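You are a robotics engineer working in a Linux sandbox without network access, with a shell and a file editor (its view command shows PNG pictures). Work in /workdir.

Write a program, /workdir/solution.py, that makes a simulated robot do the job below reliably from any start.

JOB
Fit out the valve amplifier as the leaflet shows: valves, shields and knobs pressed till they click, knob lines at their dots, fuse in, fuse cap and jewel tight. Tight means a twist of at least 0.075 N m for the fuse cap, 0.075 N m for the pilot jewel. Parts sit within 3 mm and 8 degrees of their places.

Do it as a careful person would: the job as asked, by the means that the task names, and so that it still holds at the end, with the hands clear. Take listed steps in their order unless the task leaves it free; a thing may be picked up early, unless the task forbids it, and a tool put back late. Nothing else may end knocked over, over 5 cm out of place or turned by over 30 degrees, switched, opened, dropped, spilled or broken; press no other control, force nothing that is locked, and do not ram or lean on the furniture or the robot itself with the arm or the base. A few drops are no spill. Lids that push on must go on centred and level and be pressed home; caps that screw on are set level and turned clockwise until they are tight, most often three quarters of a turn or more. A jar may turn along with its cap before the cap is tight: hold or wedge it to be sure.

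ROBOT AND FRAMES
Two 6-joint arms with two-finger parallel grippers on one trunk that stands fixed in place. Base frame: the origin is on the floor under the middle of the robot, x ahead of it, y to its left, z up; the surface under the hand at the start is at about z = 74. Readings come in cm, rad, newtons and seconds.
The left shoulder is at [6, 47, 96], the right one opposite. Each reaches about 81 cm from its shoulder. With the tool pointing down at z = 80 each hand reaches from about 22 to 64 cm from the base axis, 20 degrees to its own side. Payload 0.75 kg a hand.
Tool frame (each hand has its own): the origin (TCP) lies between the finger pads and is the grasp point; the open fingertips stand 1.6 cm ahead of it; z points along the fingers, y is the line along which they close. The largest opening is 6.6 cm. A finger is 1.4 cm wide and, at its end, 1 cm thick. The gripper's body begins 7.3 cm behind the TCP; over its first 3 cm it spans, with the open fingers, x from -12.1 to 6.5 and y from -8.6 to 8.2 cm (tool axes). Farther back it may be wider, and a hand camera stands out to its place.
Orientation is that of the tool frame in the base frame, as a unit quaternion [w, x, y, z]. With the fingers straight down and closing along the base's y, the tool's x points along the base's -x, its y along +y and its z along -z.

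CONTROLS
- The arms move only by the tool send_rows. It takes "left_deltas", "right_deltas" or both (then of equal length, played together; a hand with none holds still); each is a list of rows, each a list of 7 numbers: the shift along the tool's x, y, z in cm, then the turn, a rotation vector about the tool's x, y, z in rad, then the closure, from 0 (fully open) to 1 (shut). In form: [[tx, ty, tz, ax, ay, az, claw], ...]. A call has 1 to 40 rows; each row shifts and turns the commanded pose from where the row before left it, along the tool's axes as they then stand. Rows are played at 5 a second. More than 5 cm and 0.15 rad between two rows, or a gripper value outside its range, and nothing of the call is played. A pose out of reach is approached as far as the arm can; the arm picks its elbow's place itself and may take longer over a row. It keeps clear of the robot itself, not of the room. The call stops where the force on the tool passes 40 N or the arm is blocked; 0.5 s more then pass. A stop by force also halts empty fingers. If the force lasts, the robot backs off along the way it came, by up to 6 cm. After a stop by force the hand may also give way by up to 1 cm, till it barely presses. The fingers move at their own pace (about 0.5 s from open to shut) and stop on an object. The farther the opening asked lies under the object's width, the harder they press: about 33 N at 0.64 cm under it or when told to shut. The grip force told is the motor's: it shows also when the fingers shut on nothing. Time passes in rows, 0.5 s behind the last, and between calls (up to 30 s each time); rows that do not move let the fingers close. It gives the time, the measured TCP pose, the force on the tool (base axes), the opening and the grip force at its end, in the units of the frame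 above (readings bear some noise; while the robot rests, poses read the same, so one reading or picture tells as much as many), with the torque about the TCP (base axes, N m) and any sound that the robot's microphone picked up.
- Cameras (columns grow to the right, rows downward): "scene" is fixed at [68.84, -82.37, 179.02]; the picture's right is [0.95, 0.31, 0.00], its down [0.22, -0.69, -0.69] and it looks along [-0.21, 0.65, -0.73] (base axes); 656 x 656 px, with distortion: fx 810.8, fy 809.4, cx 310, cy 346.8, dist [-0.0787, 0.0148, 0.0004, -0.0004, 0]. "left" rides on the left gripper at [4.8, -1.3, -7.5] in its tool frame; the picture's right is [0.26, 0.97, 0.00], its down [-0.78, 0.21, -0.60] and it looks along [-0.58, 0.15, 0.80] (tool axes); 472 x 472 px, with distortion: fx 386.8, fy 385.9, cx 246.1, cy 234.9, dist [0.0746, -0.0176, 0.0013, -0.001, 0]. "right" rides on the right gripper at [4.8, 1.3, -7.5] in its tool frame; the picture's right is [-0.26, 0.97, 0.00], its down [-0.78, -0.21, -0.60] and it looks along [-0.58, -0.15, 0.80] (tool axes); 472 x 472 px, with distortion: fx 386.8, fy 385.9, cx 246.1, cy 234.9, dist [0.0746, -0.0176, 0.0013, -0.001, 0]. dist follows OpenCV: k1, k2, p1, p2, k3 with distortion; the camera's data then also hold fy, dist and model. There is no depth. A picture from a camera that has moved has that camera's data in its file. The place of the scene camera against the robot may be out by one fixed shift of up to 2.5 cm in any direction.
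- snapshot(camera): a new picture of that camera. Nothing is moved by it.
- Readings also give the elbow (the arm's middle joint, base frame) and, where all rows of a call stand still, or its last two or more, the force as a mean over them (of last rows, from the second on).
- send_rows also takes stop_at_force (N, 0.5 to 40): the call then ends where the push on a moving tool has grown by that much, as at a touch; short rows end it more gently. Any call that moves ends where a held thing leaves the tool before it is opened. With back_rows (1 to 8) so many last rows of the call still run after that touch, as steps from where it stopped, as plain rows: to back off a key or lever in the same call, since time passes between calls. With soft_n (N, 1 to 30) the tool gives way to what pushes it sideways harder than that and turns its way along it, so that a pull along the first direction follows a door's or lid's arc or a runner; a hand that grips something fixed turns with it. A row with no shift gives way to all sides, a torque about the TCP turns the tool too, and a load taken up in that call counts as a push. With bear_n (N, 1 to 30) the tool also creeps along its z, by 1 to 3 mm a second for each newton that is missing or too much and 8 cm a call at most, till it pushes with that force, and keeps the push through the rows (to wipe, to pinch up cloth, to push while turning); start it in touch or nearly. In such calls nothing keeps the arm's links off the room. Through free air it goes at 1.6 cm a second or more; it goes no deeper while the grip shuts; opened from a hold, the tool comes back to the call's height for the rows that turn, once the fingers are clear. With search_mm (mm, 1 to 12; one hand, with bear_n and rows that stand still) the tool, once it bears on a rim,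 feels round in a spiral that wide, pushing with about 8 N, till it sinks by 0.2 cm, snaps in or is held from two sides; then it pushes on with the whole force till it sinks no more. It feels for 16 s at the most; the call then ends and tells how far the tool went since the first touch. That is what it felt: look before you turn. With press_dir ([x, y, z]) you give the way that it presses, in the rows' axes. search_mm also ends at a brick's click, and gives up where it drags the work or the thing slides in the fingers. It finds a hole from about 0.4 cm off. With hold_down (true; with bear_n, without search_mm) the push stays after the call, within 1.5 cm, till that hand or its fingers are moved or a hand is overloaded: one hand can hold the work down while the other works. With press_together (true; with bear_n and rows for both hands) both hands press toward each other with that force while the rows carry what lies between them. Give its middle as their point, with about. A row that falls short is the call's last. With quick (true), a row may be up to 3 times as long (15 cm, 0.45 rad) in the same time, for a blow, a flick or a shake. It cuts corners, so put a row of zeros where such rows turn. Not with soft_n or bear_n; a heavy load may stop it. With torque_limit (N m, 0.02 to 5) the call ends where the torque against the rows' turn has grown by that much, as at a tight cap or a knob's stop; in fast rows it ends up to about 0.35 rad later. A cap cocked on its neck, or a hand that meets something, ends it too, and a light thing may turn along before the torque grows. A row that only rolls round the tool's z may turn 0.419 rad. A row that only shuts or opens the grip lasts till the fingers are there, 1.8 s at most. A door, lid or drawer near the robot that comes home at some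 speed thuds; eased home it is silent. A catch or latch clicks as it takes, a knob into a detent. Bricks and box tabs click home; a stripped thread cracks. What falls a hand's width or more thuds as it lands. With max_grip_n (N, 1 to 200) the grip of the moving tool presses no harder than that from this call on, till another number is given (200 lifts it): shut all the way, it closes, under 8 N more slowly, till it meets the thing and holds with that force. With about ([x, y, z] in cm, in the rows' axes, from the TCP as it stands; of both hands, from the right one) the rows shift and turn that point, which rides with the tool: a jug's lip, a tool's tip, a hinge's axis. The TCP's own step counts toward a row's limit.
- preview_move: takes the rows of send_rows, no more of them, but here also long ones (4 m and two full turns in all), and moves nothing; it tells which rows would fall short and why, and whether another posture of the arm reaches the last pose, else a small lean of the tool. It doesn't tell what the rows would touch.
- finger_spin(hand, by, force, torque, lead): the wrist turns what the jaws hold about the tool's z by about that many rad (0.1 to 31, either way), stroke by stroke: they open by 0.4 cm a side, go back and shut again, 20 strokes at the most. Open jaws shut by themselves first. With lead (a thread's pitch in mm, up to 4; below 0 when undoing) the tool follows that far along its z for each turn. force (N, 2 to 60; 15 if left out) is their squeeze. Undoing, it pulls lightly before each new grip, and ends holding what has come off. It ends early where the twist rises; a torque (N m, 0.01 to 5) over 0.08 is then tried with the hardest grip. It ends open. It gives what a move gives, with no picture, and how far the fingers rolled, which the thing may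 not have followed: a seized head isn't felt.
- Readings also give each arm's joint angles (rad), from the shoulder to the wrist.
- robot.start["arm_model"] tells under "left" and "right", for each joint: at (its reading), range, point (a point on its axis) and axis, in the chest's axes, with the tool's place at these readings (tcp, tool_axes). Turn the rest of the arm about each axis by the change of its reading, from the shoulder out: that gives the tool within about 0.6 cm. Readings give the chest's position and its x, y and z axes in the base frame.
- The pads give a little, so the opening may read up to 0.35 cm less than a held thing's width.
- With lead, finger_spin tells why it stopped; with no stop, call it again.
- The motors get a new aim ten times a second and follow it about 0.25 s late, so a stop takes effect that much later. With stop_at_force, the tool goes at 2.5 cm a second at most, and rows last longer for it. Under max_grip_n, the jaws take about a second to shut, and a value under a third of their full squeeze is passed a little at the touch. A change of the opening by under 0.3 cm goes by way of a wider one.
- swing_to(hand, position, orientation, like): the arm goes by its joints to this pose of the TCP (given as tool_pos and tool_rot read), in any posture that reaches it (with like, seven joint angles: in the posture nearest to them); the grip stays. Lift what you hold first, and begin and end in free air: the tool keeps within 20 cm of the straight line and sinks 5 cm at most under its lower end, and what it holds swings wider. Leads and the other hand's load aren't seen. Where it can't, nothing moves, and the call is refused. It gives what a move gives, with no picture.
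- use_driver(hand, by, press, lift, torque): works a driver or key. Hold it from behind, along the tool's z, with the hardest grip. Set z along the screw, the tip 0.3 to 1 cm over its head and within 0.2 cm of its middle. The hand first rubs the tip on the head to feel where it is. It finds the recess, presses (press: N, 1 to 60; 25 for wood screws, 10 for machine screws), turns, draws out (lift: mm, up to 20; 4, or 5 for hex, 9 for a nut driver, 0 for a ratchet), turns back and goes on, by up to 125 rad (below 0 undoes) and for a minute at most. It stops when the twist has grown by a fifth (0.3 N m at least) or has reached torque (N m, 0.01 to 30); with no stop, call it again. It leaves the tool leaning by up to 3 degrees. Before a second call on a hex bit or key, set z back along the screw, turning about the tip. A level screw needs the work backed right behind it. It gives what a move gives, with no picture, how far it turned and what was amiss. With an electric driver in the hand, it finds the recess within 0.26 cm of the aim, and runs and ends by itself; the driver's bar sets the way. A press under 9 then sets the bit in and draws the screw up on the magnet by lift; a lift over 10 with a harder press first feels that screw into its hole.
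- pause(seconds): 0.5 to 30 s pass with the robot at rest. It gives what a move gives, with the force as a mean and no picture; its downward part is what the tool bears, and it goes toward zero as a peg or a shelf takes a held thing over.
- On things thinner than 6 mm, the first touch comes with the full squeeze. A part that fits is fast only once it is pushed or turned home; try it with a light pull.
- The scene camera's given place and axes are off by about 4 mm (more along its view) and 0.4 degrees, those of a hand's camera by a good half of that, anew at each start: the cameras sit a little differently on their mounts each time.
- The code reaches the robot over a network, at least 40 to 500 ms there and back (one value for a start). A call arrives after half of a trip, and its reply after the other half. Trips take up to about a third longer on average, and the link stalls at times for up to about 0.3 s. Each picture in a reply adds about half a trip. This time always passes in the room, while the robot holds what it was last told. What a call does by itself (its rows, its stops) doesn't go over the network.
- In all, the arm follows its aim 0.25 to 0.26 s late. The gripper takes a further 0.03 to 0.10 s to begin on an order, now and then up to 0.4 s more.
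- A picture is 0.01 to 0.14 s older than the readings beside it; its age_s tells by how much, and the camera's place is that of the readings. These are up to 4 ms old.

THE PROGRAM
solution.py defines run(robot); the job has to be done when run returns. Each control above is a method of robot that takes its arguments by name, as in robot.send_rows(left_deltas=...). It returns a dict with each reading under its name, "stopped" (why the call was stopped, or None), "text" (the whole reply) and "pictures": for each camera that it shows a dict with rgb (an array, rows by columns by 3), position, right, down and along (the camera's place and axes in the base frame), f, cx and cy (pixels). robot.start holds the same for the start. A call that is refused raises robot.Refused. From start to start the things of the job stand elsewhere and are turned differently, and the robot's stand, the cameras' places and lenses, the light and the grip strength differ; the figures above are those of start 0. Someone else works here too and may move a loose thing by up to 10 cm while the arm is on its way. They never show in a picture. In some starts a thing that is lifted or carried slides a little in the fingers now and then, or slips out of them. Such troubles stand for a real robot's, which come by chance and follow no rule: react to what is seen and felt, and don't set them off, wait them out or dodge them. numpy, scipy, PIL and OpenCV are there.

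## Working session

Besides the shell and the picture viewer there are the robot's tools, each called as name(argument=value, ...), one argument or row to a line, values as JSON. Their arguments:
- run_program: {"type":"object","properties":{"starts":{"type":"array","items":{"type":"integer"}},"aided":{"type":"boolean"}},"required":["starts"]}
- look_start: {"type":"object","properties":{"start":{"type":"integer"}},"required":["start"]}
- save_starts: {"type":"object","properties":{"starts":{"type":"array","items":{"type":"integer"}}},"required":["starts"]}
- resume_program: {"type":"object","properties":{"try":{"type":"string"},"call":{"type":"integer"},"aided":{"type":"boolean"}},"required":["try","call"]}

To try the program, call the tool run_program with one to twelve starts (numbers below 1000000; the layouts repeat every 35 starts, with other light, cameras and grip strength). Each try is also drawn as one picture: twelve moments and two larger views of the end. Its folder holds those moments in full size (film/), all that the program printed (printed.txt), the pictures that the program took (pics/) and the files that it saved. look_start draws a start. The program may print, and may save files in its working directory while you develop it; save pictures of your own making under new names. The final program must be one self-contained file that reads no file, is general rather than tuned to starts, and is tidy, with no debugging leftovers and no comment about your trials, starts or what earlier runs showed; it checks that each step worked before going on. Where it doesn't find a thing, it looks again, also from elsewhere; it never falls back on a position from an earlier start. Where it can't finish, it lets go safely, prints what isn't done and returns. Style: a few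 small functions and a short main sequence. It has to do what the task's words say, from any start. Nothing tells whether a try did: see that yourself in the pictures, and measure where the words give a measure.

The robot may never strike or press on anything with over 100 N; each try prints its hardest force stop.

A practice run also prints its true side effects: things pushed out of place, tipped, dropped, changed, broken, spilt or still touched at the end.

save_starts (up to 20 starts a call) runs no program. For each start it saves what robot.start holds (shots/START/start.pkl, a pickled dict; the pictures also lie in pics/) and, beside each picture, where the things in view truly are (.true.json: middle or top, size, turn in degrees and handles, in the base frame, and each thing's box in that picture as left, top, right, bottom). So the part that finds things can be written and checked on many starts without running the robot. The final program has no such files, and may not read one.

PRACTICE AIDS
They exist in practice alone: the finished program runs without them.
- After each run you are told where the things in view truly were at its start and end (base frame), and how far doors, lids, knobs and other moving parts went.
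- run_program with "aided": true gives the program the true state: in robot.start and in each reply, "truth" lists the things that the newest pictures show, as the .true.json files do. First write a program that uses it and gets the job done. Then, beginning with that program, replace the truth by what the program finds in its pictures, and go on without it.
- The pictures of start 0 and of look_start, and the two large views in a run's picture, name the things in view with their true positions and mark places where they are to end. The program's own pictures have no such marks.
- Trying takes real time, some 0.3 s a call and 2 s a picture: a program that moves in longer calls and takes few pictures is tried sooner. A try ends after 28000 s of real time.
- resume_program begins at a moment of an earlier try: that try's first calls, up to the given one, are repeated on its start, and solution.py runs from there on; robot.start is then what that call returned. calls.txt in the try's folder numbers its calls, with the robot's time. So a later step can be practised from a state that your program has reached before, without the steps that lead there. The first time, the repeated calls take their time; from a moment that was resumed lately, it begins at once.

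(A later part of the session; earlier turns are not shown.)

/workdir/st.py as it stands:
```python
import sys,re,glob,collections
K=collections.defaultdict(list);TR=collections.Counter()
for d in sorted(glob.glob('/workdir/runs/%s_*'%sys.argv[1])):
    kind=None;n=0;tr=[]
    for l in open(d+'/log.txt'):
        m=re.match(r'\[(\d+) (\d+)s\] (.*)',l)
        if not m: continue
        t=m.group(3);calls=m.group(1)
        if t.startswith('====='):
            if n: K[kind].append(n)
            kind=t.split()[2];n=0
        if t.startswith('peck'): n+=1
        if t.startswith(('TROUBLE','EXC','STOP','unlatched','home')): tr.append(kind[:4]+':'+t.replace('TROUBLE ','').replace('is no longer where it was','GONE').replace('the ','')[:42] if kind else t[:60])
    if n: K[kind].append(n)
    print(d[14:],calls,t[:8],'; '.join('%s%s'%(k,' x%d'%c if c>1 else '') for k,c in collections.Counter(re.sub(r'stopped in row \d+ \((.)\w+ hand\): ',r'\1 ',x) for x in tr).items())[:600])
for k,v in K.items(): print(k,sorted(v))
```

run_program(
  starts=[54,56,57,58,60,61,62,65,66,67,69,39],
  aided=false,
)

```text
start 54: the program ran to its end; ended at 2639 s after 1332 calls; force stops 0; side effects: none; picture: runs/051_start54/film.png
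truly, at the start (base frame, cm): amplifier chassis middle [53.2, -19.0, 79.7], turned -49.0 degrees; glass fuse middle [39.6, 4.0, 76.0], turned -45.0 degrees; rectifier valve middle [62.1, 9.1, 78.6], turned -162.0 degrees; power valve middle [44.9, 28.6, 75.6], turned 8.0 degrees; power valve middle [49.8, 14.1, 78.4], turned -45.0 degrees; preamp valve middle [39.0, 11.3, 77.6], turned -45.0 degrees; valve shield middle [42.4, 14.7, 78.7], turned -45.0 degrees; preamp valve middle [43.0, 7.4, 77.6], turned -45.0 degrees; valve shield middle [46.4, 10.7, 78.7], turned -45.0 degrees; preamp valve middle [47.0, 3.4, 77.6], turned -45.0 degrees; valve shield middle [50.3, 6.8, 78.7], turned -45.0 degrees; pointer knob middle [25.4, 5.0, 74.8], turned 143.0 degrees; pointer knob middle [30.4, -6.8, 74.8], turned -126.0 degrees; pointer knob middle [36.8, -6.8, 76.4], turned -45.0 degrees; pointer knob middle [32.2, 4.5, 76.4], turned -45.0 degrees; pointer knob middle [36.2, 0.6, 76.4], turned -45.0 degrees
truly, at the end (base frame, cm): amplifier chassis middle [53.2, -19.1, 79.7], turned -49.0 degrees; rectifier valve middle [54.8, -12.1, 84.4], turned 164.0 degrees; power valve middle [61.1, -19.6, 83.8], turned -103.0 degrees; power valve middle [58.1, -15.9, 83.7], turned 119.0 degrees; preamp valve middle [50.6, -15.8, 82.9], turned -56.0 degrees; valve shield middle [50.6, -15.8, 82.9], turned -34.0 degrees; preamp valve middle [55.1, -21.1, 82.7], turned -78.0 degrees; valve shield middle [55.1, -21.1, 82.9], turned 161.0 degrees; preamp valve middle [59.7, -26.4, 82.7], turned -50.0 degrees; valve shield middle [59.7, -26.4, 82.9], turned 12.0 degrees; pointer knob middle [56.5, -31.8, 80.7], turned -50.0 degrees; pointer knob middle [53.5, -28.4, 80.7],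 turned -49.0 degrees; pointer knob middle [47.7, -21.6, 80.7], turned -48.0 degrees; pointer knob middle [50.6, -25.0, 80.7], turned -49.0 degrees; pointer knob middle [44.7, -18.2, 80.7], turned -49.0 degrees; fuse cap middle [45.7, -11.0, 82.1], turned -55.0 degrees
the shield did not go in; trying again

start 56: the program ran to its end; ended at 2747 s after 1394 calls; force stops 0; side effects: none; picture: runs/051_start56/film.png
truly, at the start (base frame, cm): amplifier chassis middle [62.2, -11.0, 79.7], turned -55.0 degrees; glass fuse middle [43.1, 7.5, 76.0], turned -45.0 degrees; rectifier valve middle [57.3, 13.7, 79.1], turned -45.0 degrees; power valve middle [50.6, 30.8, 77.9], turned -164.0 degrees; power valve middle [64.7, 24.1, 77.9], turned 99.0 degrees; preamp valve middle [42.6, 14.8, 77.6], turned -45.0 degrees; valve shield middle [37.7, 23.4, 77.1], turned -81.0 degrees; preamp valve middle [46.5, 10.9, 77.6], turned -45.0 degrees; valve shield middle [49.9, 14.3, 78.7], turned -45.0 degrees; preamp valve middle [50.5, 6.9, 77.6], turned -45.0 degrees; valve shield middle [53.9, 10.3, 78.7], turned -45.0 degrees; pointer knob middle [29.7, 1.0, 75.0], turned 147.0 degrees; pointer knob middle [32.3, 1.9, 76.4], turned -122.0 degrees; pointer knob middle [37.3, -7.1, 74.8], turned 32.0 degrees; pointer knob middle [31.9, 12.0, 74.8], turned 66.0 degrees; pointer knob middle [39.7, 4.1, 76.4], turned -45.0 degrees
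truly, at the end (base frame, cm): amplifier chassis middle [62.2, -11.0, 79.7], turned -55.0 degrees; rectifier valve middle [64.5, -4.3, 84.4], turned -55.0 degrees; power valve middle [67.3, -8.4, 83.7], turned 53.0 degrees; power valve middle [70.1, -12.3, 83.7], turned -16.0 degrees; valve shield middle [63.9, -13.2, 82.9], turned -131.0 degrees; valve shield middle [59.9, -7.5, 82.9], turned -100.0 degrees; valve shield middle [67.9, -18.9, 82.9], turned -114.0 degrees; pointer knob middle [64.2, -24.0, 80.7], turned -55.0 degrees; pointer knob middle [61.6, -20.3, 80.7], turned -55.0 degrees; pointer knob middle [59.0, -16.7, 80.7], turned -54.0 degrees; pointer knob middle [53.8, -9.3, 80.7], turned -55.0 degrees; pointer knob middle [56.4, -13.0, 80.7], turned -54.0 degrees; fuse cap middle [55.5, -2.2, 82.1], turned -148.0 degrees; pilot jewel middle [51.0, -5.2, 80.9], turned -23.0 degrees
the cap is not where it was thought to be; trying again

start 57: the program ran to its end; ended at 2373 s after 1226 calls; force stops 0; side effects: none; picture: runs/051_start57/film.png
truly, at the start (base frame, cm): amplifier chassis middle [58.9, -14.0, 79.7], turned -45.0 degrees; glass fuse middle [43.1, 7.5, 76.0], turned -45.0 degrees; rectifier valve middle [67.5, 11.1, 78.6], turned 156.0 degrees; power valve middle [49.4, 21.6, 78.4], turned -45.0 degrees; power valve middle [53.3, 17.7, 78.4], turned -45.0 degrees; preamp valve middle [42.6, 14.8, 77.6], turned -45.0 degrees; valve shield middle [46.0, 18.2, 78.7], turned -45.0 degrees; preamp valve middle [46.5, 10.9, 77.6], turned -45.0 degrees; valve shield middle [49.9, 14.3, 78.7], turned -45.0 degrees; preamp valve middle [50.5, 6.9, 77.6], turned -45.0 degrees; valve shield middle [62.3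, 2.3, 77.1], turned 80.0 degrees; pointer knob middle [30.1, -2.7, 74.8], turned 127.0 degrees; pointer knob middle [36.3, 0.7, 76.4], turned -45.0 degrees; pointer knob middle [40.1, -13.4, 74.8], turned 16.0 degrees; pointer knob middle [35.8, 8.1, 76.4], turned -45.0 degrees; pointer knob middle [39.7, 4.1, 76.4], turned -45.0 degrees
truly, at the end (base frame, cm): amplifier chassis middle [58.9, -14.0, 79.7], turned -45.0 degrees; glass fuse middle [50.8, -6.5, 81.2], turned -69.0 degrees; rectifier valve middle [60.0, -6.9, 84.4], turned 112.0 degrees; power valve middle [63.5, -10.4, 83.7], turned -86.0 degrees; power valve middle [66.9, -13.9, 83.7], turned -89.0 degrees; valve shield middle [56.1, -10.8, 82.9], turned -90.0 degrees; valve shield middle [61.0, -15.8, 82.9], turned -104.0 degrees; valve shield middle [66.0, -20.8, 82.9], turned -116.0 degrees; pointer knob middle [53.6, -16.9, 80.7], turned -45.0 degrees; pointer knob middle [50.4, -13.7, 80.7], turned -45.0 degrees; pointer knob middle [63.1, -26.4, 80.7], turned -44.0 degrees; pointer knob middle [56.8, -20.0, 80.7], turned -46.0 degrees; pointer knob middle [59.9, -23.2, 80.7], turned -45.0 degrees; fuse cap middle [50.9, -6.5, 82.1], turned -29.0 degrees; pilot jewel middle [46.9, -10.1, 80.9], turned -66.0 degrees

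start 58: the program ran to its end; ended at 2759 s after 1301 calls; force stops 0; side effects: none; picture: runs/051_start58/film.png
truly, at the start (base frame, cm): amplifier chassis middle [57.1, -9.4, 79.7], turned -40.0 degrees; glass fuse middle [39.6, 11.0, 76.0], turned -45.0 degrees; rectifier valve middle [53.7, 17.3, 79.1], turned -45.0 degrees; power valve middle [49.6, 34.8, 75.6], turned 147.0 degrees; power valve middle [49.8, 21.2, 78.4], turned -45.0 degrees; preamp valve middle [29.7, 25.1, 76.7], turned -165.0 degrees; valve shield middle [39.1, 26.9, 77.1], turned -8.0 degrees; preamp valve middle [43.0, 14.4, 77.6], turned -45.0 degrees; valve shield middle [46.4, 17.8, 78.7], turned -45.0 degrees; preamp valve middle [47.0, 10.5, 77.6], turned -45.0 degrees; valve shield middle [50.3, 13.9, 78.7], turned -45.0 degrees; pointer knob middle [26.8, 3.2, 75.0], turned 142.0 degrees; pointer knob middle [28.7, -0.4, 74.8], turned 92.0 degrees; pointer knob middle [35.3, -3.7, 74.8], turned 22.0 degrees; pointer knob middle [28.9, 15.8, 74.8], turned 70.0 degrees; pointer knob middle [36.2, 7.6, 76.4], turned -45.0 degrees
truly, at the end (base frame, cm): amplifier chassis middle [57.1, -9.4, 79.7], turned -40.0 degrees; rectifier valve middle [57.6, -2.2, 84.4], turned -130.0 degrees; power valve middle [65.1, -8.5, 83.7], turned 163.0 degrees; power valve middle [61.4, -5.4, 83.8], turned -100.0 degrees; valve shield middle [54.0, -6.5, 82.9], turned -49.0 degrees; valve shield middle [59.4, -11.0, 82.9], turned -100.0 degrees; valve shield middle [64.8, -15.5, 82.9], turned -69.0 degrees; pointer knob middle [59.0, -18.5, 80.7], turned -40.0 degrees; pointer knob middle [55.6, -15.6, 80.7], turned -41.0 degrees; pointer knob middle [62.5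, -21.4, 80.7], turned -38.0 degrees; pointer knob middle [52.1, -12.8, 80.7], turned -38.0 degrees; pointer knob middle [48.6, -9.9, 80.7], turned -39.0 degrees; fuse cap middle [48.4, -2.7, 82.1], turned -25.0 degrees; pilot jewel middle [44.8, -6.7, 80.9], turned -29.0 degrees; valve rack middle [41.3, 12.7, 74.8], turned -45.0 degrees
no free way; trying again

start 60: the program ran to its end; ended at 2809 s after 1497 calls; force stops 0; side effects: none; picture: runs/051_start60/film.png
truly, at the start (base frame, cm): amplifier chassis middle [63.9, -15.3, 79.7], turned -45.0 degrees; glass fuse middle [46.7, 4.0, 76.0], turned -45.0 degrees; rectifier valve middle [60.8, 10.2, 79.1], turned -45.0 degrees; power valve middle [52.9, 18.1, 78.4], turned -45.0 degrees; power valve middle [56.9, 14.1, 78.4], turned -45.0 degrees; preamp valve middle [42.9, 22.5, 76.7], turned -29.0 degrees; valve shield middle [49.5, 14.7, 78.7], turned -45.0 degrees; preamp valve middle [50.1, 7.4, 77.6], turned -45.0 degrees; valve shield middle [53.5, 10.7, 78.7], turned -45.0 degrees; preamp valve middle [54.0, 3.4, 77.6], turned -45.0 degrees; valve shield middle [57.4, 6.8, 78.7], turned -45.0 degrees; pointer knob middle [31.5, -5.9, 74.8], turned 46.0 degrees; pointer knob middle [36.3, -7.1, 74.8], turned 115.0 degrees; pointer knob middle [40.1, -12.6, 74.8], turned 88.0 degrees; pointer knob middle [34.1, 10.0, 74.8], turned -123.0 degrees; pointer knob middle [43.3, 0.6, 76.4], turned -45.0 degrees
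truly, at the end (base frame, cm): amplifier chassis middle [63.9, -15.3, 79.7], turned -45.0 degrees; rectifier valve middle [65.1, -8.3, 84.4], turned -104.0 degrees; power valve middle [68.6, -11.8, 83.7], turned -76.0 degrees; power valve middle [71.9, -15.2, 83.8], turned -43.0 degrees; valve shield middle [61.1, -12.2, 82.9], turned -75.0 degrees; valve shield middle [66.1, -17.2, 82.9], turned -60.0 degrees; valve shield middle [71.0, -22.1, 82.9], turned -105.0 degrees; pointer knob middle [58.6, -18.2, 80.7], turned -43.0 degrees; pointer knob middle [55.5, -15.0, 80.7], turned -45.0 degrees; pointer knob middle [68.2, -27.8, 80.7], turned -47.0 degrees; pointer knob middle [61.8, -21.4, 80.7], turned -48.0 degrees; pointer knob middle [65.0, -24.6, 80.7], turned -43.0 degrees; fuse cap middle [55.9, -7.8, 82.1], turned -28.0 degrees; pilot jewel middle [51.9, -11.5, 80.9], turned -30.0 degrees

start 61: the program ran to its end; ended at 3374 s after 1493 calls; force stops 2, the hardest at 40 N; side effects: none; picture: runs/051_start61/film.png
truly, at the start (base frame, cm): amplifier chassis middle [66.2, -15.1, 79.7], turned -57.0 degrees; glass fuse middle [46.7, 4.0, 76.0], turned -45.0 degrees; rectifier valve middle [60.8, 10.2, 79.1], turned -45.0 degrees; power valve middle [52.9, 18.1, 78.4], turned -45.0 degrees; power valve middle [56.9, 14.1, 78.4], turned -45.0 degrees; preamp valve middle [46.1, 11.3, 77.6], turned -45.0 degrees; valve shield middle [43.6, 22.5, 77.1], turned -140.0 degrees; preamp valve middle [50.1, 7.4, 77.6], turned -45.0 degrees; valve shield middle [53.5, 10.7, 78.7], turned -45.0 degrees; preamp valve middle [54.0, 3.4, 77.6], turned -45.0 degrees; valve shield middle [57.4, 6.8, 78.7], turned -45.0 degrees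; pointer knob middle [31.8, 3.3, 74.8], turned -107.0 degrees; pointer knob middle [33.8, -6.2, 74.8], turned 110.0 degrees; pointer knob middle [38.4, -10.0, 74.8], turned 160.0 degrees; pointer knob middle [35.4, 9.9, 74.8], turned 61.0 degrees; pointer knob middle [43.3, 0.6, 76.4], turned -45.0 degrees
truly, at the end (base frame, cm): amplifier chassis middle [65.3, -16.2, 79.7], turned -51.0 degrees; rectifier valve middle [67.2, -9.3, 84.5], turned 9.0 degrees; power valve middle [70.2, -13.2, 83.8], turned -124.0 degrees; power valve middle [73.3, -17.0, 83.7], turned -110.0 degrees; preamp valve middle [62.8, -12.9, 82.7], turned -64.0 degrees; valve shield middle [62.8, -12.8, 82.9], turned -176.0 degrees; preamp valve middle [67.2, -18.3, 82.7], turned -65.0 degrees; valve shield middle [67.2, -18.3, 82.9], turned -97.0 degrees; preamp valve middle [71.7, -23.7, 82.7], turned -66.0 degrees; valve shield middle [71.6, -23.7, 82.9], turned -35.0 degrees; pointer knob middle [31.8, 3.3, 74.8], turned -107.0 degrees; pointer knob middle [33.8, -6.2, 74.8], turned 110.0 degrees; pointer knob middle [38.4, -10.0, 74.8], turned 160.0 degrees; pointer knob middle [35.4, 9.9, 74.8], turned 61.0 degrees; pointer knob middle [43.0, 0.3, 76.4], turned -45.0 degrees; fuse cap middle [58.1, -7.9, 82.1], turned -23.0 degrees
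the arm was stopped on its way; trying again
the jewel is not where it was thought to be; trying again
the jewel is not where it was thought to be; trying again
the arm was stopped on its way; trying again
the arm was stopped on its way; trying again
the jewel did not come up; trying again
the arm was stopped on its way; trying again
the arm was stopped on its way; trying again
the jewel is not where it was thought to be; trying again
the jewel is not where it was thought to be; trying again
no way was found to take the jewel to its seat; trying again
no way was found to take the jewel to its seat; trying again
no way was found to take the jewel to its seat; trying again
the jewel is not where it was thought to be; trying again
giving up: the jewel could not be fitted
not done: the jewel at x -11.2, y -5.8 on the chassis
not done: the knob at x -6.2, y -5.8 on the chassis
not done: the knob at x -1.7, y -5.8 on the chassis
not done: the knob at x 2.8, y -5.8 on the chassis
not done: the knob at x 7.3, y -5.8 on the chassis
not done: the knob at x 11.8, y -5.8 on the chassis

start 62: the program ran to its end; ended at 2621 s after 1348 calls; force stops 0; side effects: none; picture: runs/051_start62/film.png
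truly, at the start (base frame, cm): amplifier chassis middle [57.8, -21.7, 79.7], turned -43.0 degrees; glass fuse middle [43.1, 0.4, 76.0], turned -45.0 degrees; rectifier valve middle [57.3, 6.6, 79.1], turned -45.0 degrees; power valve middle [43.7, 23.8, 77.9], turned -118.0 degrees; power valve middle [58.6, 19.4, 75.6], turned -49.0 degrees; preamp valve middle [42.6, 7.8, 77.6], turned -45.0 degrees; valve shield middle [40.3, 16.4, 77.1], turned 63.0 degrees; preamp valve middle [46.5, 3.8, 77.6], turned -45.0 degrees; valve shield middle [49.9, 7.2, 78.7], turned -45.0 degrees; preamp valve middle [50.5, -0.1, 77.6], turned -45.0 degrees; valve shield middle [53.9, 3.3, 78.7], turned -45.0 degrees; pointer knob middle [30.8, -5.8, 75.0], turned -42.0 degrees; pointer knob middle [31.9, -12.8, 74.8], turned -50.0 degrees; pointer knob middle [40.3, -10.3, 76.4], turned -45.0 degrees; pointer knob middle [31.6, 6.6, 74.8], turned 90.0 degrees; pointer knob middle [39.7, -3.0, 76.4], turned -45.0 degrees
truly, at the end (base frame, cm): amplifier chassis middle [57.8, -21.7, 79.7], turned -43.0 degrees; rectifier valve middle [58.7, -14.6, 84.4], turned -119.0 degrees; power valve middle [62.3, -18.0, 83.7], turned -116.0 degrees; power valve middle [65.8, -21.3, 83.7], turned 25.0 degrees; preamp valve middle [54.9, -18.7, 82.7], turned -74.0 degrees; valve shield middle [54.9, -18.7, 82.9], turned 79.0 degrees; preamp valve middle [60.0, -23.5, 82.7], turned -73.0 degrees; valve shield middle [60.0, -23.5, 82.9], turned -43.0 degrees; preamp valve middle [65.1, -28.3, 82.7], turned -43.0 degrees; valve shield middle [65.0, -28.3, 82.9], turned -43.0 degrees; pointer knob middle [62.4, -34.0, 80.7], turned -43.0 degrees; pointer knob middle [59.1, -30.9, 80.7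], turned -42.0 degrees; pointer knob middle [55.8, -27.9, 80.7], turned -42.0 degrees; pointer knob middle [49.3, -21.7, 80.7], turned -44.0 degrees; pointer knob middle [52.6, -24.8, 80.7], turned -43.0 degrees; fuse cap middle [49.5, -14.5, 82.1], turned 60.0 degrees

start 65: the program ran to its end; ended at 2255 s after 1172 calls; force stops 0; side effects: none; picture: runs/051_start65/film.png
truly, at the start (base frame, cm): amplifier chassis middle [57.9, -16.3, 79.7], turned -46.0 degrees; glass fuse middle [39.6, 4.0, 76.0], turned -45.0 degrees; rectifier valve middle [61.6, 11.5, 78.6], turned -36.0 degrees; power valve middle [45.8, 18.1, 78.4], turned -45.0 degrees; power valve middle [49.8, 14.1, 78.4], turned -45.0 degrees; preamp valve middle [39.0, 11.3, 77.6], turned -45.0 degrees; valve shield middle [42.4, 14.7, 78.7], turned -45.0 degrees; preamp valve middle [43.0, 7.4, 77.6], turned -45.0 degrees; valve shield middle [46.4, 10.7, 78.7], turned -45.0 degrees; preamp valve middle [47.0, 3.4, 77.6], turned -45.0 degrees; valve shield middle [50.3, 6.8, 78.7], turned -45.0 degrees; pointer knob middle [27.1, 6.4, 74.8], turned -42.0 degrees; pointer knob middle [33.0, -5.4, 76.4], turned -62.0 degrees; pointer knob middle [36.8, -6.8, 76.4], turned -45.0 degrees; pointer knob middle [30.1, 10.3, 74.8], turned 79.0 degrees; pointer knob middle [36.2, 0.6, 76.4], turned -45.0 degrees
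truly, at the end (base frame, cm): amplifier chassis middle [58.0, -16.3, 79.7], turned -46.0 degrees; rectifier valve middle [59.2, -9.3, 84.4], turned -68.0 degrees; power valve middle [62.7, -12.9, 83.7], turned 139.0 degrees; power valve middle [66.0, -16.4, 83.7], turned -106.0 degrees; preamp valve middle [55.2, -13.1, 82.7], turned -77.0 degrees; valve shield middle [55.2, -13.2, 82.9], turned -31.0 degrees; valve shield middle [60.0, -18.2, 82.9], turned -60.0 degrees; preamp valve middle [64.9, -23.3, 82.7], turned -62.0 degrees; valve shield middle [64.9, -23.3, 82.9], turned -61.0 degrees; pointer knob middle [52.6, -19.1, 80.7], turned -47.0 degrees; pointer knob middle [55.7, -22.4, 80.7], turned -47.0 degrees; pointer knob middle [58.8, -25.6, 80.7], turned -47.0 degrees; pointer knob middle [49.5, -15.9, 80.7], turned -47.0 degrees; pointer knob middle [61.9, -28.9, 80.7], turned -46.0 degrees; fuse cap middle [50.1, -8.7, 82.1], turned 49.0 degrees; pilot jewel middle [46.0, -12.2, 80.9], turned -16.0 degrees

start 66: the program ran to its end; ended at 3464 s after 1533 calls; force stops 1, the hardest at 40 N; side effects: none; picture: runs/051_start66/film.png
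truly, at the start (base frame, cm): amplifier chassis middle [63.8, -10.8, 79.7], turned -44.0 degrees; glass fuse middle [43.1, 7.5, 76.0], turned -45.0 degrees; rectifier valve middle [66.9, 19.1, 75.6], turned 113.0 degrees; power valve middle [50.5, 27.0, 77.9], turned -178.0 degrees; power valve middle [59.3, 24.5, 75.6], turned 131.0 degrees; preamp valve middle [36.7, 19.9, 76.7], turned 128.0 degrees; valve shield middle [42.1, 24.8, 77.1], turned -120.0 degrees; preamp valve middle [46.5, 10.9, 77.6], turned -45.0 degrees; valve shield middle [49.9, 14.3, 78.7], turned -45.0 degrees; preamp valve middle [50.5, 6.9, 77.6], turned -45.0 degrees; valve shield middle [53.9, 10.3, 78.7], turned -45.0 degrees; pointer knob middle [27.9, 1.8, 74.8], turned 132.0 degrees; pointer knob middle [30.8, -3.0, 74.8], turned -98.0 degrees; pointer knob middle [37.9, -7.8, 74.8], turned -141.0 degrees; pointer knob middle [35.8, 8.1, 76.4], turned -45.0 degrees; pointer knob middle [39.7, 4.1, 76.4], turned -45.0 degrees
truly, at the end (base frame, cm): amplifier chassis middle [63.8, -10.8, 79.7], turned -44.0 degrees; glass fuse middle [55.6, -3.5, 81.2], turned -50.0 degrees; rectifier valve middle [64.8, -3.7, 84.4], turned -128.0 degrees; power valve middle [68.3, -7.3, 83.7], turned 59.0 degrees; power valve middle [71.8, -10.6, 83.7], turned -11.0 degrees; preamp valve middle [60.8, -7.8, 82.7], turned 145.0 degrees; valve shield middle [60.9, -7.8, 82.9], turned 166.0 degrees; preamp valve middle [65.9, -12.7, 82.7], turned -74.0 degrees; valve shield middle [65.9, -12.7, 82.9], turned -75.0 degrees; preamp valve middle [70.9, -17.5, 82.7], turned -60.0 degrees; valve shield middle [70.9, -17.6, 82.9], turned -52.0 degrees; pointer knob middle [55.3, -10.6, 80.7],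 turned -44.0 degrees; pointer knob middle [58.5, -13.8, 80.7], turned -46.0 degrees; pointer knob middle [68.1, -23.2, 80.7], turned -45.0 degrees; pointer knob middle [61.7, -16.9, 80.7], turned -42.0 degrees; pointer knob middle [64.9, -20.1, 80.7], turned -42.0 degrees
the arm was stopped on its way; trying again
the rectifier is not where it was thought to be; trying again
the arm was stopped on its way; trying again
the power is not where it was thought to be; trying again

start 67: the program ran to its end; ended at 2801 s after 1363 calls; force stops 0; side effects: none; picture: runs/051_start67/film.png
truly, at the start (base frame, cm): amplifier chassis middle [54.2, -12.8, 79.7], turned -45.0 degrees; glass fuse middle [39.6, 11.0, 76.0], turned -45.0 degrees; rectifier valve middle [58.3, 15.7, 78.6], turned 0.0 degrees; power valve middle [50.5, 30.5, 77.9], turned 118.0 degrees; power valve middle [49.8, 21.2, 78.4], turned -45.0 degrees; preamp valve middle [39.0, 18.4, 77.6], turned -45.0 degrees; valve shield middle [38.6, 27.0, 77.1], turned -100.0 degrees; preamp valve middle [43.0, 14.4, 77.6], turned -45.0 degrees; valve shield middle [46.4, 17.8, 78.7], turned -45.0 degrees; preamp valve middle [47.0, 10.5, 77.6], turned -45.0 degrees; valve shield middle [50.3, 13.9, 78.7], turned -45.0 degrees; pointer knob middle [27.2, 7.4, 76.4], turned -130.0 degrees; pointer knob middle [31.5, 0.2, 74.8], turned 114.0 degrees; pointer knob middle [33.8, -4.3, 75.0], turned 128.0 degrees; pointer knob middle [25.1, 14.6, 74.8], turned -45.0 degrees; pointer knob middle [36.2, 7.6, 76.4], turned -45.0 degrees
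truly, at the end (base frame, cm): amplifier chassis middle [54.2, -12.8, 79.7], turned -45.0 degrees; rectifier valve middle [55.2, -5.8, 84.4], turned -91.0 degrees; power valve middle [62.2, -12.7, 83.8], turned 73.0 degrees; power valve middle [58.8, -9.2, 83.8], turned -93.0 degrees; valve shield middle [51.3, -9.7, 82.9], turned -147.0 degrees; preamp valve middle [56.2, -14.7, 82.7], turned 1.0 degrees; valve shield middle [56.3, -14.7, 82.9], turned -107.0 degrees; preamp valve middle [61.2, -19.6, 82.7], turned 15.0 degrees; valve shield middle [61.2, -19.6, 82.9], turned -89.0 degrees; pointer knob middle [55.2, -22.1, 80.7], turned -43.0 degrees; pointer knob middle [58.4, -25.3, 80.7], turned -46.0 degrees; pointer knob middle [48.9, -15.7, 80.7], turned -49.0 degrees; pointer knob middle [52.0, -18.9, 80.7], turned -45.0 degrees; pointer knob middle [45.7, -12.6, 80.7], turned -43.0 degrees; fuse cap middle [46.1, -5.3, 82.1], turned -27.0 degrees; pilot jewel middle [42.1, -9.0, 80.9], turned -29.0 degrees
the hand did not get to its place; trying again

start 69: the program ran to its end; ended at 2551 s after 1301 calls; force stops 0; side effects: none; picture: runs/051_start69/film.png
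truly, at the start (base frame, cm): amplifier chassis middle [58.2, -9.3, 79.7], turned -47.0 degrees; glass fuse middle [39.6, 11.0, 76.0], turned -45.0 degrees; rectifier valve middle [64.3, 18.1, 78.6], turned -116.0 degrees; power valve middle [38.5, 31.5, 75.6], turned 43.0 degrees; power valve middle [66.6, 24.0, 77.9], turned -169.0 degrees; preamp valve middle [39.0, 18.4, 77.6], turned -45.0 degrees; valve shield middle [38.8, 26.1, 77.1], turned 155.0 degrees; preamp valve middle [43.0, 14.4, 77.6], turned -45.0 degrees; valve shield middle [46.4, 17.8, 78.7], turned -45.0 degrees; preamp valve middle [47.0, 10.5, 77.6], turned -45.0 degrees; valve shield middle [50.3, 13.9, 78.7], turned -45.0 degrees; pointer knob middle [28.9, 8.2, 76.4], turned -45.0 degrees; pointer knob middle [29.0, 0.0, 75.0], turned -53.0 degrees; pointer knob middle [32.3, -4.0, 74.8], turned 76.0 degrees; pointer knob middle [32.2, 11.6, 76.4], turned -45.0 degrees; pointer knob middle [36.2, 7.6, 76.4], turned -45.0 degrees
truly, at the end (base frame, cm): amplifier chassis middle [58.1, -9.3, 79.7], turned -47.0 degrees; rectifier valve middle [59.4, -2.3, 84.4], turned -176.0 degrees; power valve middle [62.8, -6.0, 83.8], turned 12.0 degrees; power valve middle [66.1, -9.5, 83.8], turned -171.0 degrees; valve shield middle [55.4, -6.1, 82.9], turned 110.0 degrees; valve shield middle [65.0, -16.3, 82.9], turned -120.0 degrees; valve shield middle [60.2, -11.2, 82.9], turned -78.0 degrees; pointer knob middle [58.9, -18.6, 80.7], turned -46.0 degrees; pointer knob middle [62.0, -21.9, 80.7], turned -47.0 degrees; pointer knob middle [55.8, -15.3, 80.7], turned -45.0 degrees; pointer knob middle [49.6, -8.8, 80.7], turned -46.0 degrees; pointer knob middle [52.7, -12.1, 80.7],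 turned -47.0 degrees; fuse cap middle [50.3, -1.6, 82.1], turned -30.0 degrees; pilot jewel middle [46.2, -5.2, 80.9], turned -35.0 degrees; valve rack middle [41.2, 12.6, 74.8], turned -45.0 degrees

start 39: the program ran to its end; ended at 2649 s after 1306 calls; force stops 0; side effects: none; picture: runs/051_start39/film.png
truly, at the start (base frame, cm): amplifier chassis middle [62.6, -18.5, 79.7], turned -51.0 degrees; glass fuse middle [46.7, 4.0, 76.0], turned -45.0 degrees; rectifier valve middle [70.1, 13.0, 78.6], turned -97.0 degrees; power valve middle [59.2, 25.2, 75.6], turned -35.0 degrees; power valve middle [64.7, 18.3, 77.9], turned 116.0 degrees; preamp valve middle [46.1, 11.3, 77.6], turned -45.0 degrees; valve shield middle [49.5, 14.7, 78.7], turned -45.0 degrees; preamp valve middle [50.1, 7.4, 77.6], turned -45.0 degrees; valve shield middle [53.5, 10.7, 78.7], turned -45.0 degrees; preamp valve middle [54.0, 3.4, 77.6], turned -45.0 degrees; valve shield middle [64.1, 0.1, 77.1], turned -3.0 degrees; pointer knob middle [33.9, -5.4, 74.8], turned 34.0 degrees; pointer knob middle [39.9, -2.8, 76.4], turned -45.0 degrees; pointer knob middle [42.7, -7.6, 76.4], turned -8.0 degrees; pointer knob middle [39.3, 4.5, 76.4], turned -45.0 degrees; pointer knob middle [43.3, 0.6, 76.4], turned -45.0 degrees
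truly, at the end (base frame, cm): amplifier chassis middle [62.6, -18.5, 79.7], turned -51.0 degrees; rectifier valve middle [64.5, -11.6, 84.4], turned 46.0 degrees; power valve middle [70.6, -19.2, 83.7], turned -116.0 degrees; power valve middle [67.6, -15.5, 83.7], turned -96.0 degrees; preamp valve middle [60.2, -15.1, 82.7], turned -66.0 degrees; valve shield middle [60.1, -15.1, 82.9], turned -69.0 degrees; preamp valve middle [64.5, -20.5, 82.7], turned -66.0 degrees; valve shield middle [64.5, -20.5, 82.9], turned -97.0 degrees; preamp valve middle [68.9, -26.0, 82.7], turned -53.0 degrees; valve shield middle [68.9, -26.0, 82.9], turned 167.0 degrees; pointer knob middle [54.2, -17.3, 80.7], turned -51.0 degrees; pointer knob middle [57.0, -20.8, 80.7], turned -50.0 degrees; pointer knob middle [62.7, -27.8, 80.7], turned -49.0 degrees; pointer knob middle [65.5, -31.3, 80.7], turned -51.0 degrees; pointer knob middle [59.9, -24.3, 80.7], turned -51.0 degrees; fuse cap middle [55.4, -10.2, 82.1], turned -35.0 degrees
```

```bash
cd /workdir && export OMP_NUM_THREADS=1 && python st.py 051 && python lg.py 051_start61 odd | tail -80
```

```text
051_start39 1306 END 0 
051_start54 1332 END 0 shie:shield did not go in
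051_start56 1394 END 0 cap:cap is not where it was thought to be
051_start57 1226 END 0 
051_start58 1301 END 0 powe:no free way
051_start60 1497 END 0 
051_start61 1493 END 6 jewe:STOP r held t x3; jewe:arm was stopped on its way x5; jewe:jewel is not where it was thought to be x5; jewe:STOP r force  x2; jewe:jewel did not come up; jewe:STOP r arm wa; jewe:no way was found to take jewel to its seat x3
051_start62 1348 END 0 
051_start65 1172 END 0 
051_start66 1533 END 0 rect:STOP l held t; rect:arm was stopped on its way; rect:rectifier is not where it was thought to b; powe:STOP r force ; powe:arm was stopped on its way; powe:power is not where it was thought to be
051_start67 1363 END 0 knob:hand did not get to its place
051_start69 1301 END 0 
rectifier [1, 1, 1, 1, 1, 1, 1, 1, 1, 1, 1, 2]
power [1, 1, 1, 1, 1, 1, 1, 1, 1, 1, 1, 1, 1, 1, 1, 1, 1, 1, 1, 1, 1, 1, 2, 20]
preamp [1, 1, 1, 1, 1, 1, 1, 1, 1, 1, 1, 1, 1, 1, 1, 1, 1, 1, 1, 1, 1, 1, 1, 1, 1, 1, 1, 1, 1, 1, 1, 1, 1, 1, 1, 1]
shield [1, 1, 1, 1, 1, 1, 1, 1, 1, 1, 1, 1, 1, 1, 1, 1, 1, 1, 2, 2, 2, 2, 2, 2, 2, 2, 3, 3, 3, 3, 3, 4, 4, 5, 5, 9]
fuse [1, 1, 1, 1, 1, 1, 1, 1, 1, 1, 2, 4]
cap [1, 2, 2, 3, 3, 3, 4, 4, 4, 6, 6, 10]
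jewel [1, 1, 1, 1, 1, 1, 1, 1, 1, 1, 2, 2]
knob [1, 1, 1, 1, 1, 1, 1, 1, 1, 1, 1, 1, 1, 1, 1, 1, 1, 1, 1, 1, 1, 1, 1, 1, 1, 1, 1, 1, 1, 1, 1, 1, 1, 1, 1, 1, 1, 1, 1, 1, 1, 1, 1, 1, 1, 1, 1, 1, 1, 2, 2, 2, 2, 2, 4]
## 051_start61 1493 calls 261 s
8 shield@546 | 8.4 r52/4.4 | 8.4 r52/4.4 | locate 0.38 0.2 | S.58 lead 0.00 [-2 -1 1] | H.46/0.46 [0 0 -1] L0 | H.46/0.46 [0 0 0] L0 | p0 0,0,8  | p1 1,1,8  | p2 -1,1,9  | p3 0,0,0 snap
11 jewel@835 | 5.3 r15/0.9 | rack 2 0.45 0.30 -0.3 0.0 0.0 | locate 0.41 0.3 | S.30 lead 0.00 [0 1 -1] | H.37/0.37 [0 1 0] L3 | H.38/0.38 [0 0 0] L2 | p0 1,1,3  | pull 0.34 | STOP6r held thing | TROUBLE the arm was stopped on its way | searched {} 'jewel', (0.22), | 11.3 r38/0.9 | 11.3 r38/0.9 | locate 0.15 0.4 | locate 0.16 0.4 | TROUBLE the jewel is not where it was thought to be | searched {} 'jewel', (0.2), | 11.7 r15/0.9 | 11.7 r15/0.9 | locate 0.25 0.3 | locate 0.25 2.2 | 20.4 l-128/0.9L>r45/0.9 | locate 0.26 2.4 | locate 0.17 0.1 | TROUBLE the jewel is not where it was thought to be | searched {} 'jewel', (0.2), | 6.6 r15/0.9 | locate 0.21 1.6 | locate 0.20 0.2 | S.13 lead 0.04 [-2 3 0] | locate 0.25 0.2 | locate 0.21 0.1 | S.12 lead 0.09 [-1 0 1] | STOP4r force | TROUBLE the arm was stopped on its way | down [-4 -11 0] lean 0 | STOP8r held thing | TROUBLE the arm was stopped on its way | chassis [1.6 -2.7 1.3] | searched {} 'jewel', (0.23), | 8.2 r30/0.9 | 8.2 r30/0.9 | locate 0.24 0.3 | locate 0.21 0.3 | S.36 lead 0.00 [0 1 2] | STOP9r force | TROUBLE the jewel did not come up | down [-6 -1 0] lean 0 | STOP8r arm | TROUBLE the arm was stopped on its way | chassis [2.2 -5.8 2.7] | searched {} 'jewel', (0.27), | 7.2 r30/0.9 | 7.2 r30/0.9 | locate 0.32 0.1 | S.34 lead 0.00 [2 -1 0] | STOP6r held thing | TROUBLE the arm was stopped on its way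 | chassis [0.6 -3.9 1.7] | searched {} 'jewel', (0.25), | 16.1 r-98/0.9L>r-38/0.9 | locate 0.22 2.2 | locate 0.12 0.1 | TROUBLE th
```

View /workdir/runs/051_start61/film.png

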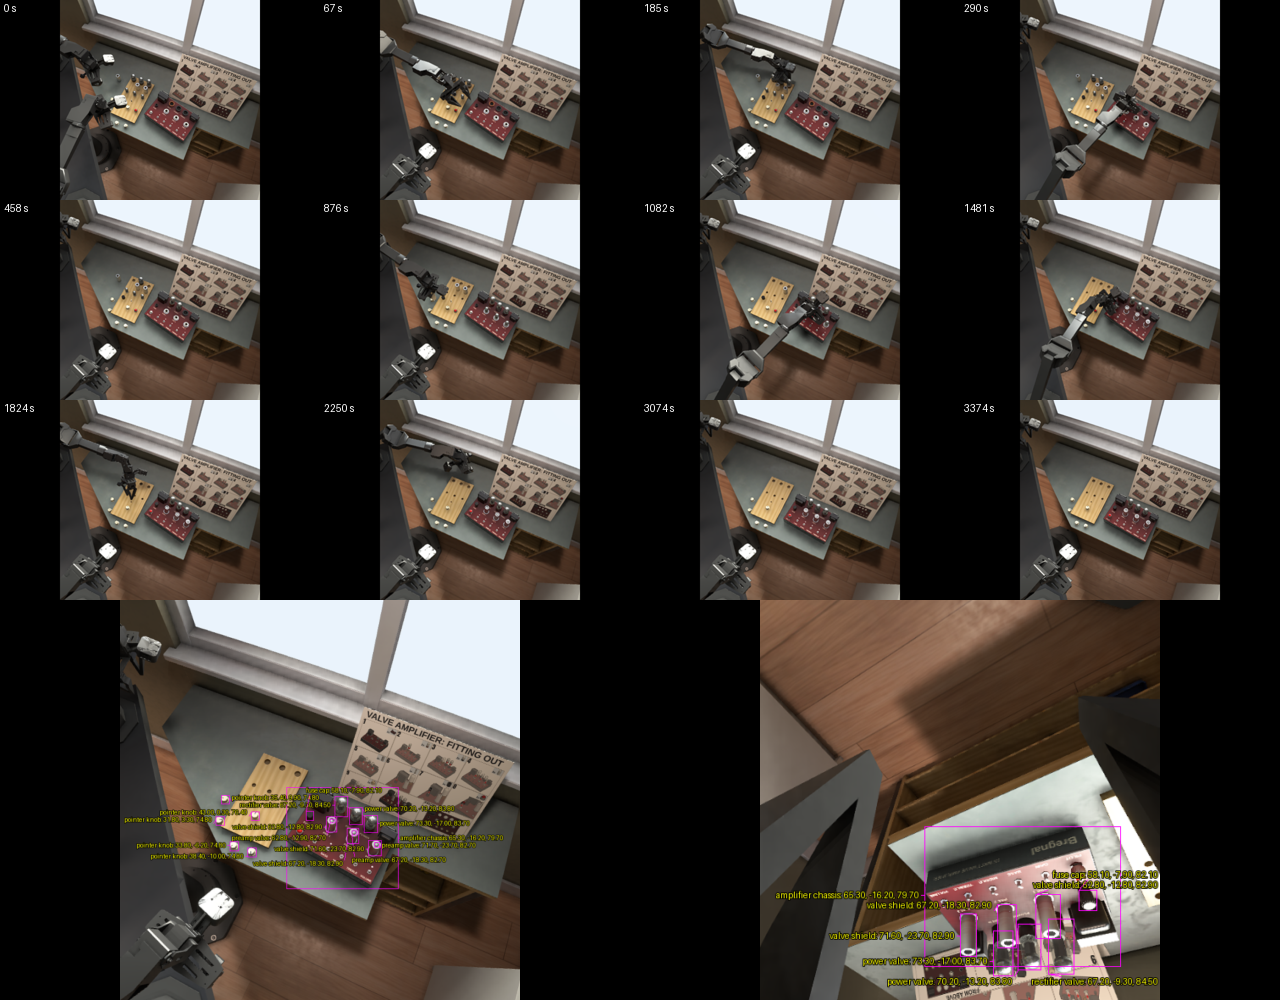

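```bash
cd /workdir && grep -n "===== 11" runs/051_start61/log.txt; awk '/===== 11/{f=1} f' runs/051_start61/log.txt | grep -v " pic " | head -70 | cut -c1-260
```

```text
377:[835 109s] ===== 11 jewel
[835 109s] ===== 11 jewel
[835 110s] route 5.3 r15/0.9
[839 110s] rack 2 0.45 0.30 -0.3 0.0 0.0
[839 111s] locate 0.41 0.3 None
[843 111s] sight 0.30 lead 0.00 [-0.  1. -1.] None
[849 111s] grip 2.01 skew 0 [0. 0. 0.] [-0. -0.  1.]
[854 113s] hold 0.37/0.37 [-0.  1.  0.] None L3
[857 114s] hold 0.38/0.38 [-0.  0.  0.] None L2
[864 114s]   f 0.0 [-0.6  0.3  5.7] F [5. 4. 4.] 
[865 114s]   f 0.0 [-0.2  0.6  5.4] F [3. 2. 5.] 
[866 114s]   f 3.0 [0.5 0.6 2.7] F [16. 11. 12.] 
[867 114s]   f 3.0 [0.5 0.6 2.8] F [-12.  -9.   8.] 
[868 114s] peck 0 1,1,3 
[870 114s] pull 0.34
[873 114s] STOP stopped in row 6 (right hand): the held thing left the tool; the commanded pose is now the measured one
[874 114s] TROUBLE the arm was stopped on its way
[880 114s] chassis [0.3 0.3 0. ]
[891 117s] leads []
[937 134s] leads []
[937 134s] searched {} [('shield', np.float64(0.29), None), ('jewel', np.float64(0.22), None)]
[937 134s] route 11.3 r38/0.9
[937 136s] route 11.3 r38/0.9
[942 137s] locate 0.15 0.4 None
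[949 139s] locate 0.16 0.4 None
[949 139s] TROUBLE the jewel is not where it was thought to be
[953 139s] chassis [ 0.2 -0.1 -0. ]
[964 142s] leads []
[996 152s] leads []
[996 152s] searched {} [('shield', np.float64(0.29), None), ('jewel', np.float64(0.2), None)]
[996 152s] route 11.7 r15/0.9
[996 153s] route 11.7 r15/0.9
[1001 154s] locate 0.25 0.3 None
[1009 155s] locate 0.25 2.2 None
[1009 158s] route 20.4 l-128/0.9L>r45/0.9
[1014 159s] locate 0.26 2.4 None
[1019 160s] locate 0.17 0.1 None
[1019 160s] TROUBLE the jewel is not where it was thought to be
[1024 161s] chassis [ 0.2 -0.2  0. ]
[1036 164s] leads []
[1076 174s] leads []
[1076 174s] searched {} [('shield', np.float64(0.29), None), ('jewel', np.float64(0.2), None)]
[1076 175s] route 6.6 r15/0.9
[1080 176s] locate 0.21 1.6 None
[1084 177s] locate 0.20 0.2 None
[1087 177s] sight 0.13 lead 0.04 [-2.  3. -0.] None
[1092 178s] locate 0.25 0.2 None
[1100 179s] locate 0.21 0.1 None
[1103 180s] sight 0.12 lead 0.09 [-1.  0.  1.] None
[1108 180s] grip 2.04 skew 0 [-1. -0.  0.] [ 1.  4. -0.]
[1111 180s] STOP stopped in row 4 (right hand): the force on the tool passed its limit at 40 N (the readings are from after the stop); the commanded pose is now the measured one
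[1112 180s] TROUBLE the arm was stopped on its way
[1114 181s] down [ -4. -11.   0.] lean 0
[1115 181s] STOP stopped in row 8 (right hand): the held thing left the tool; the commanded pose is now the measured one
[1116 181s] TROUBLE the arm was stopped on its way
[1122 182s] chassis [ 1.6 -2.7  1.3]
[1133 185s] leads []
[1173 194s] leads []
[1173 194s] searched {} [('shield', np.float64(0.29), None), ('jewel', np.float64(0.23), None)]
[1173 195s] route 8.2 r30/0.9
[1173 196s] route 8.2 r30/0.9
[1178 197s] locate 0.24 0.3 None
[1182 198s] locate 0.21 0.3 None
[1186 198s] sight 0.36 lead 0.00 [0. 1. 2.] None
[1193 198s] grip 2.03 skew 0 [2. 0. 1.] [-0. -0. -0.]
[1194 198s] STOP stopped in row 9 (right hand): the force on the tool passed its limit at 40 N (the readings are from after the stop); the commanded pose is now the measured one
[1195 198s] TROUBLE the jewel did not come up
[1197 199s] down [-6. -1.  0.] lean 0
[1198 199s] STOP stopped in row 8 (right hand): the arm was blocked; the commanded pose is now the measured one
[1199 199s] TROUBLE the arm was stopped on its way
[1205 200s] chassis [ 2.2 -5.8  2.7]
```

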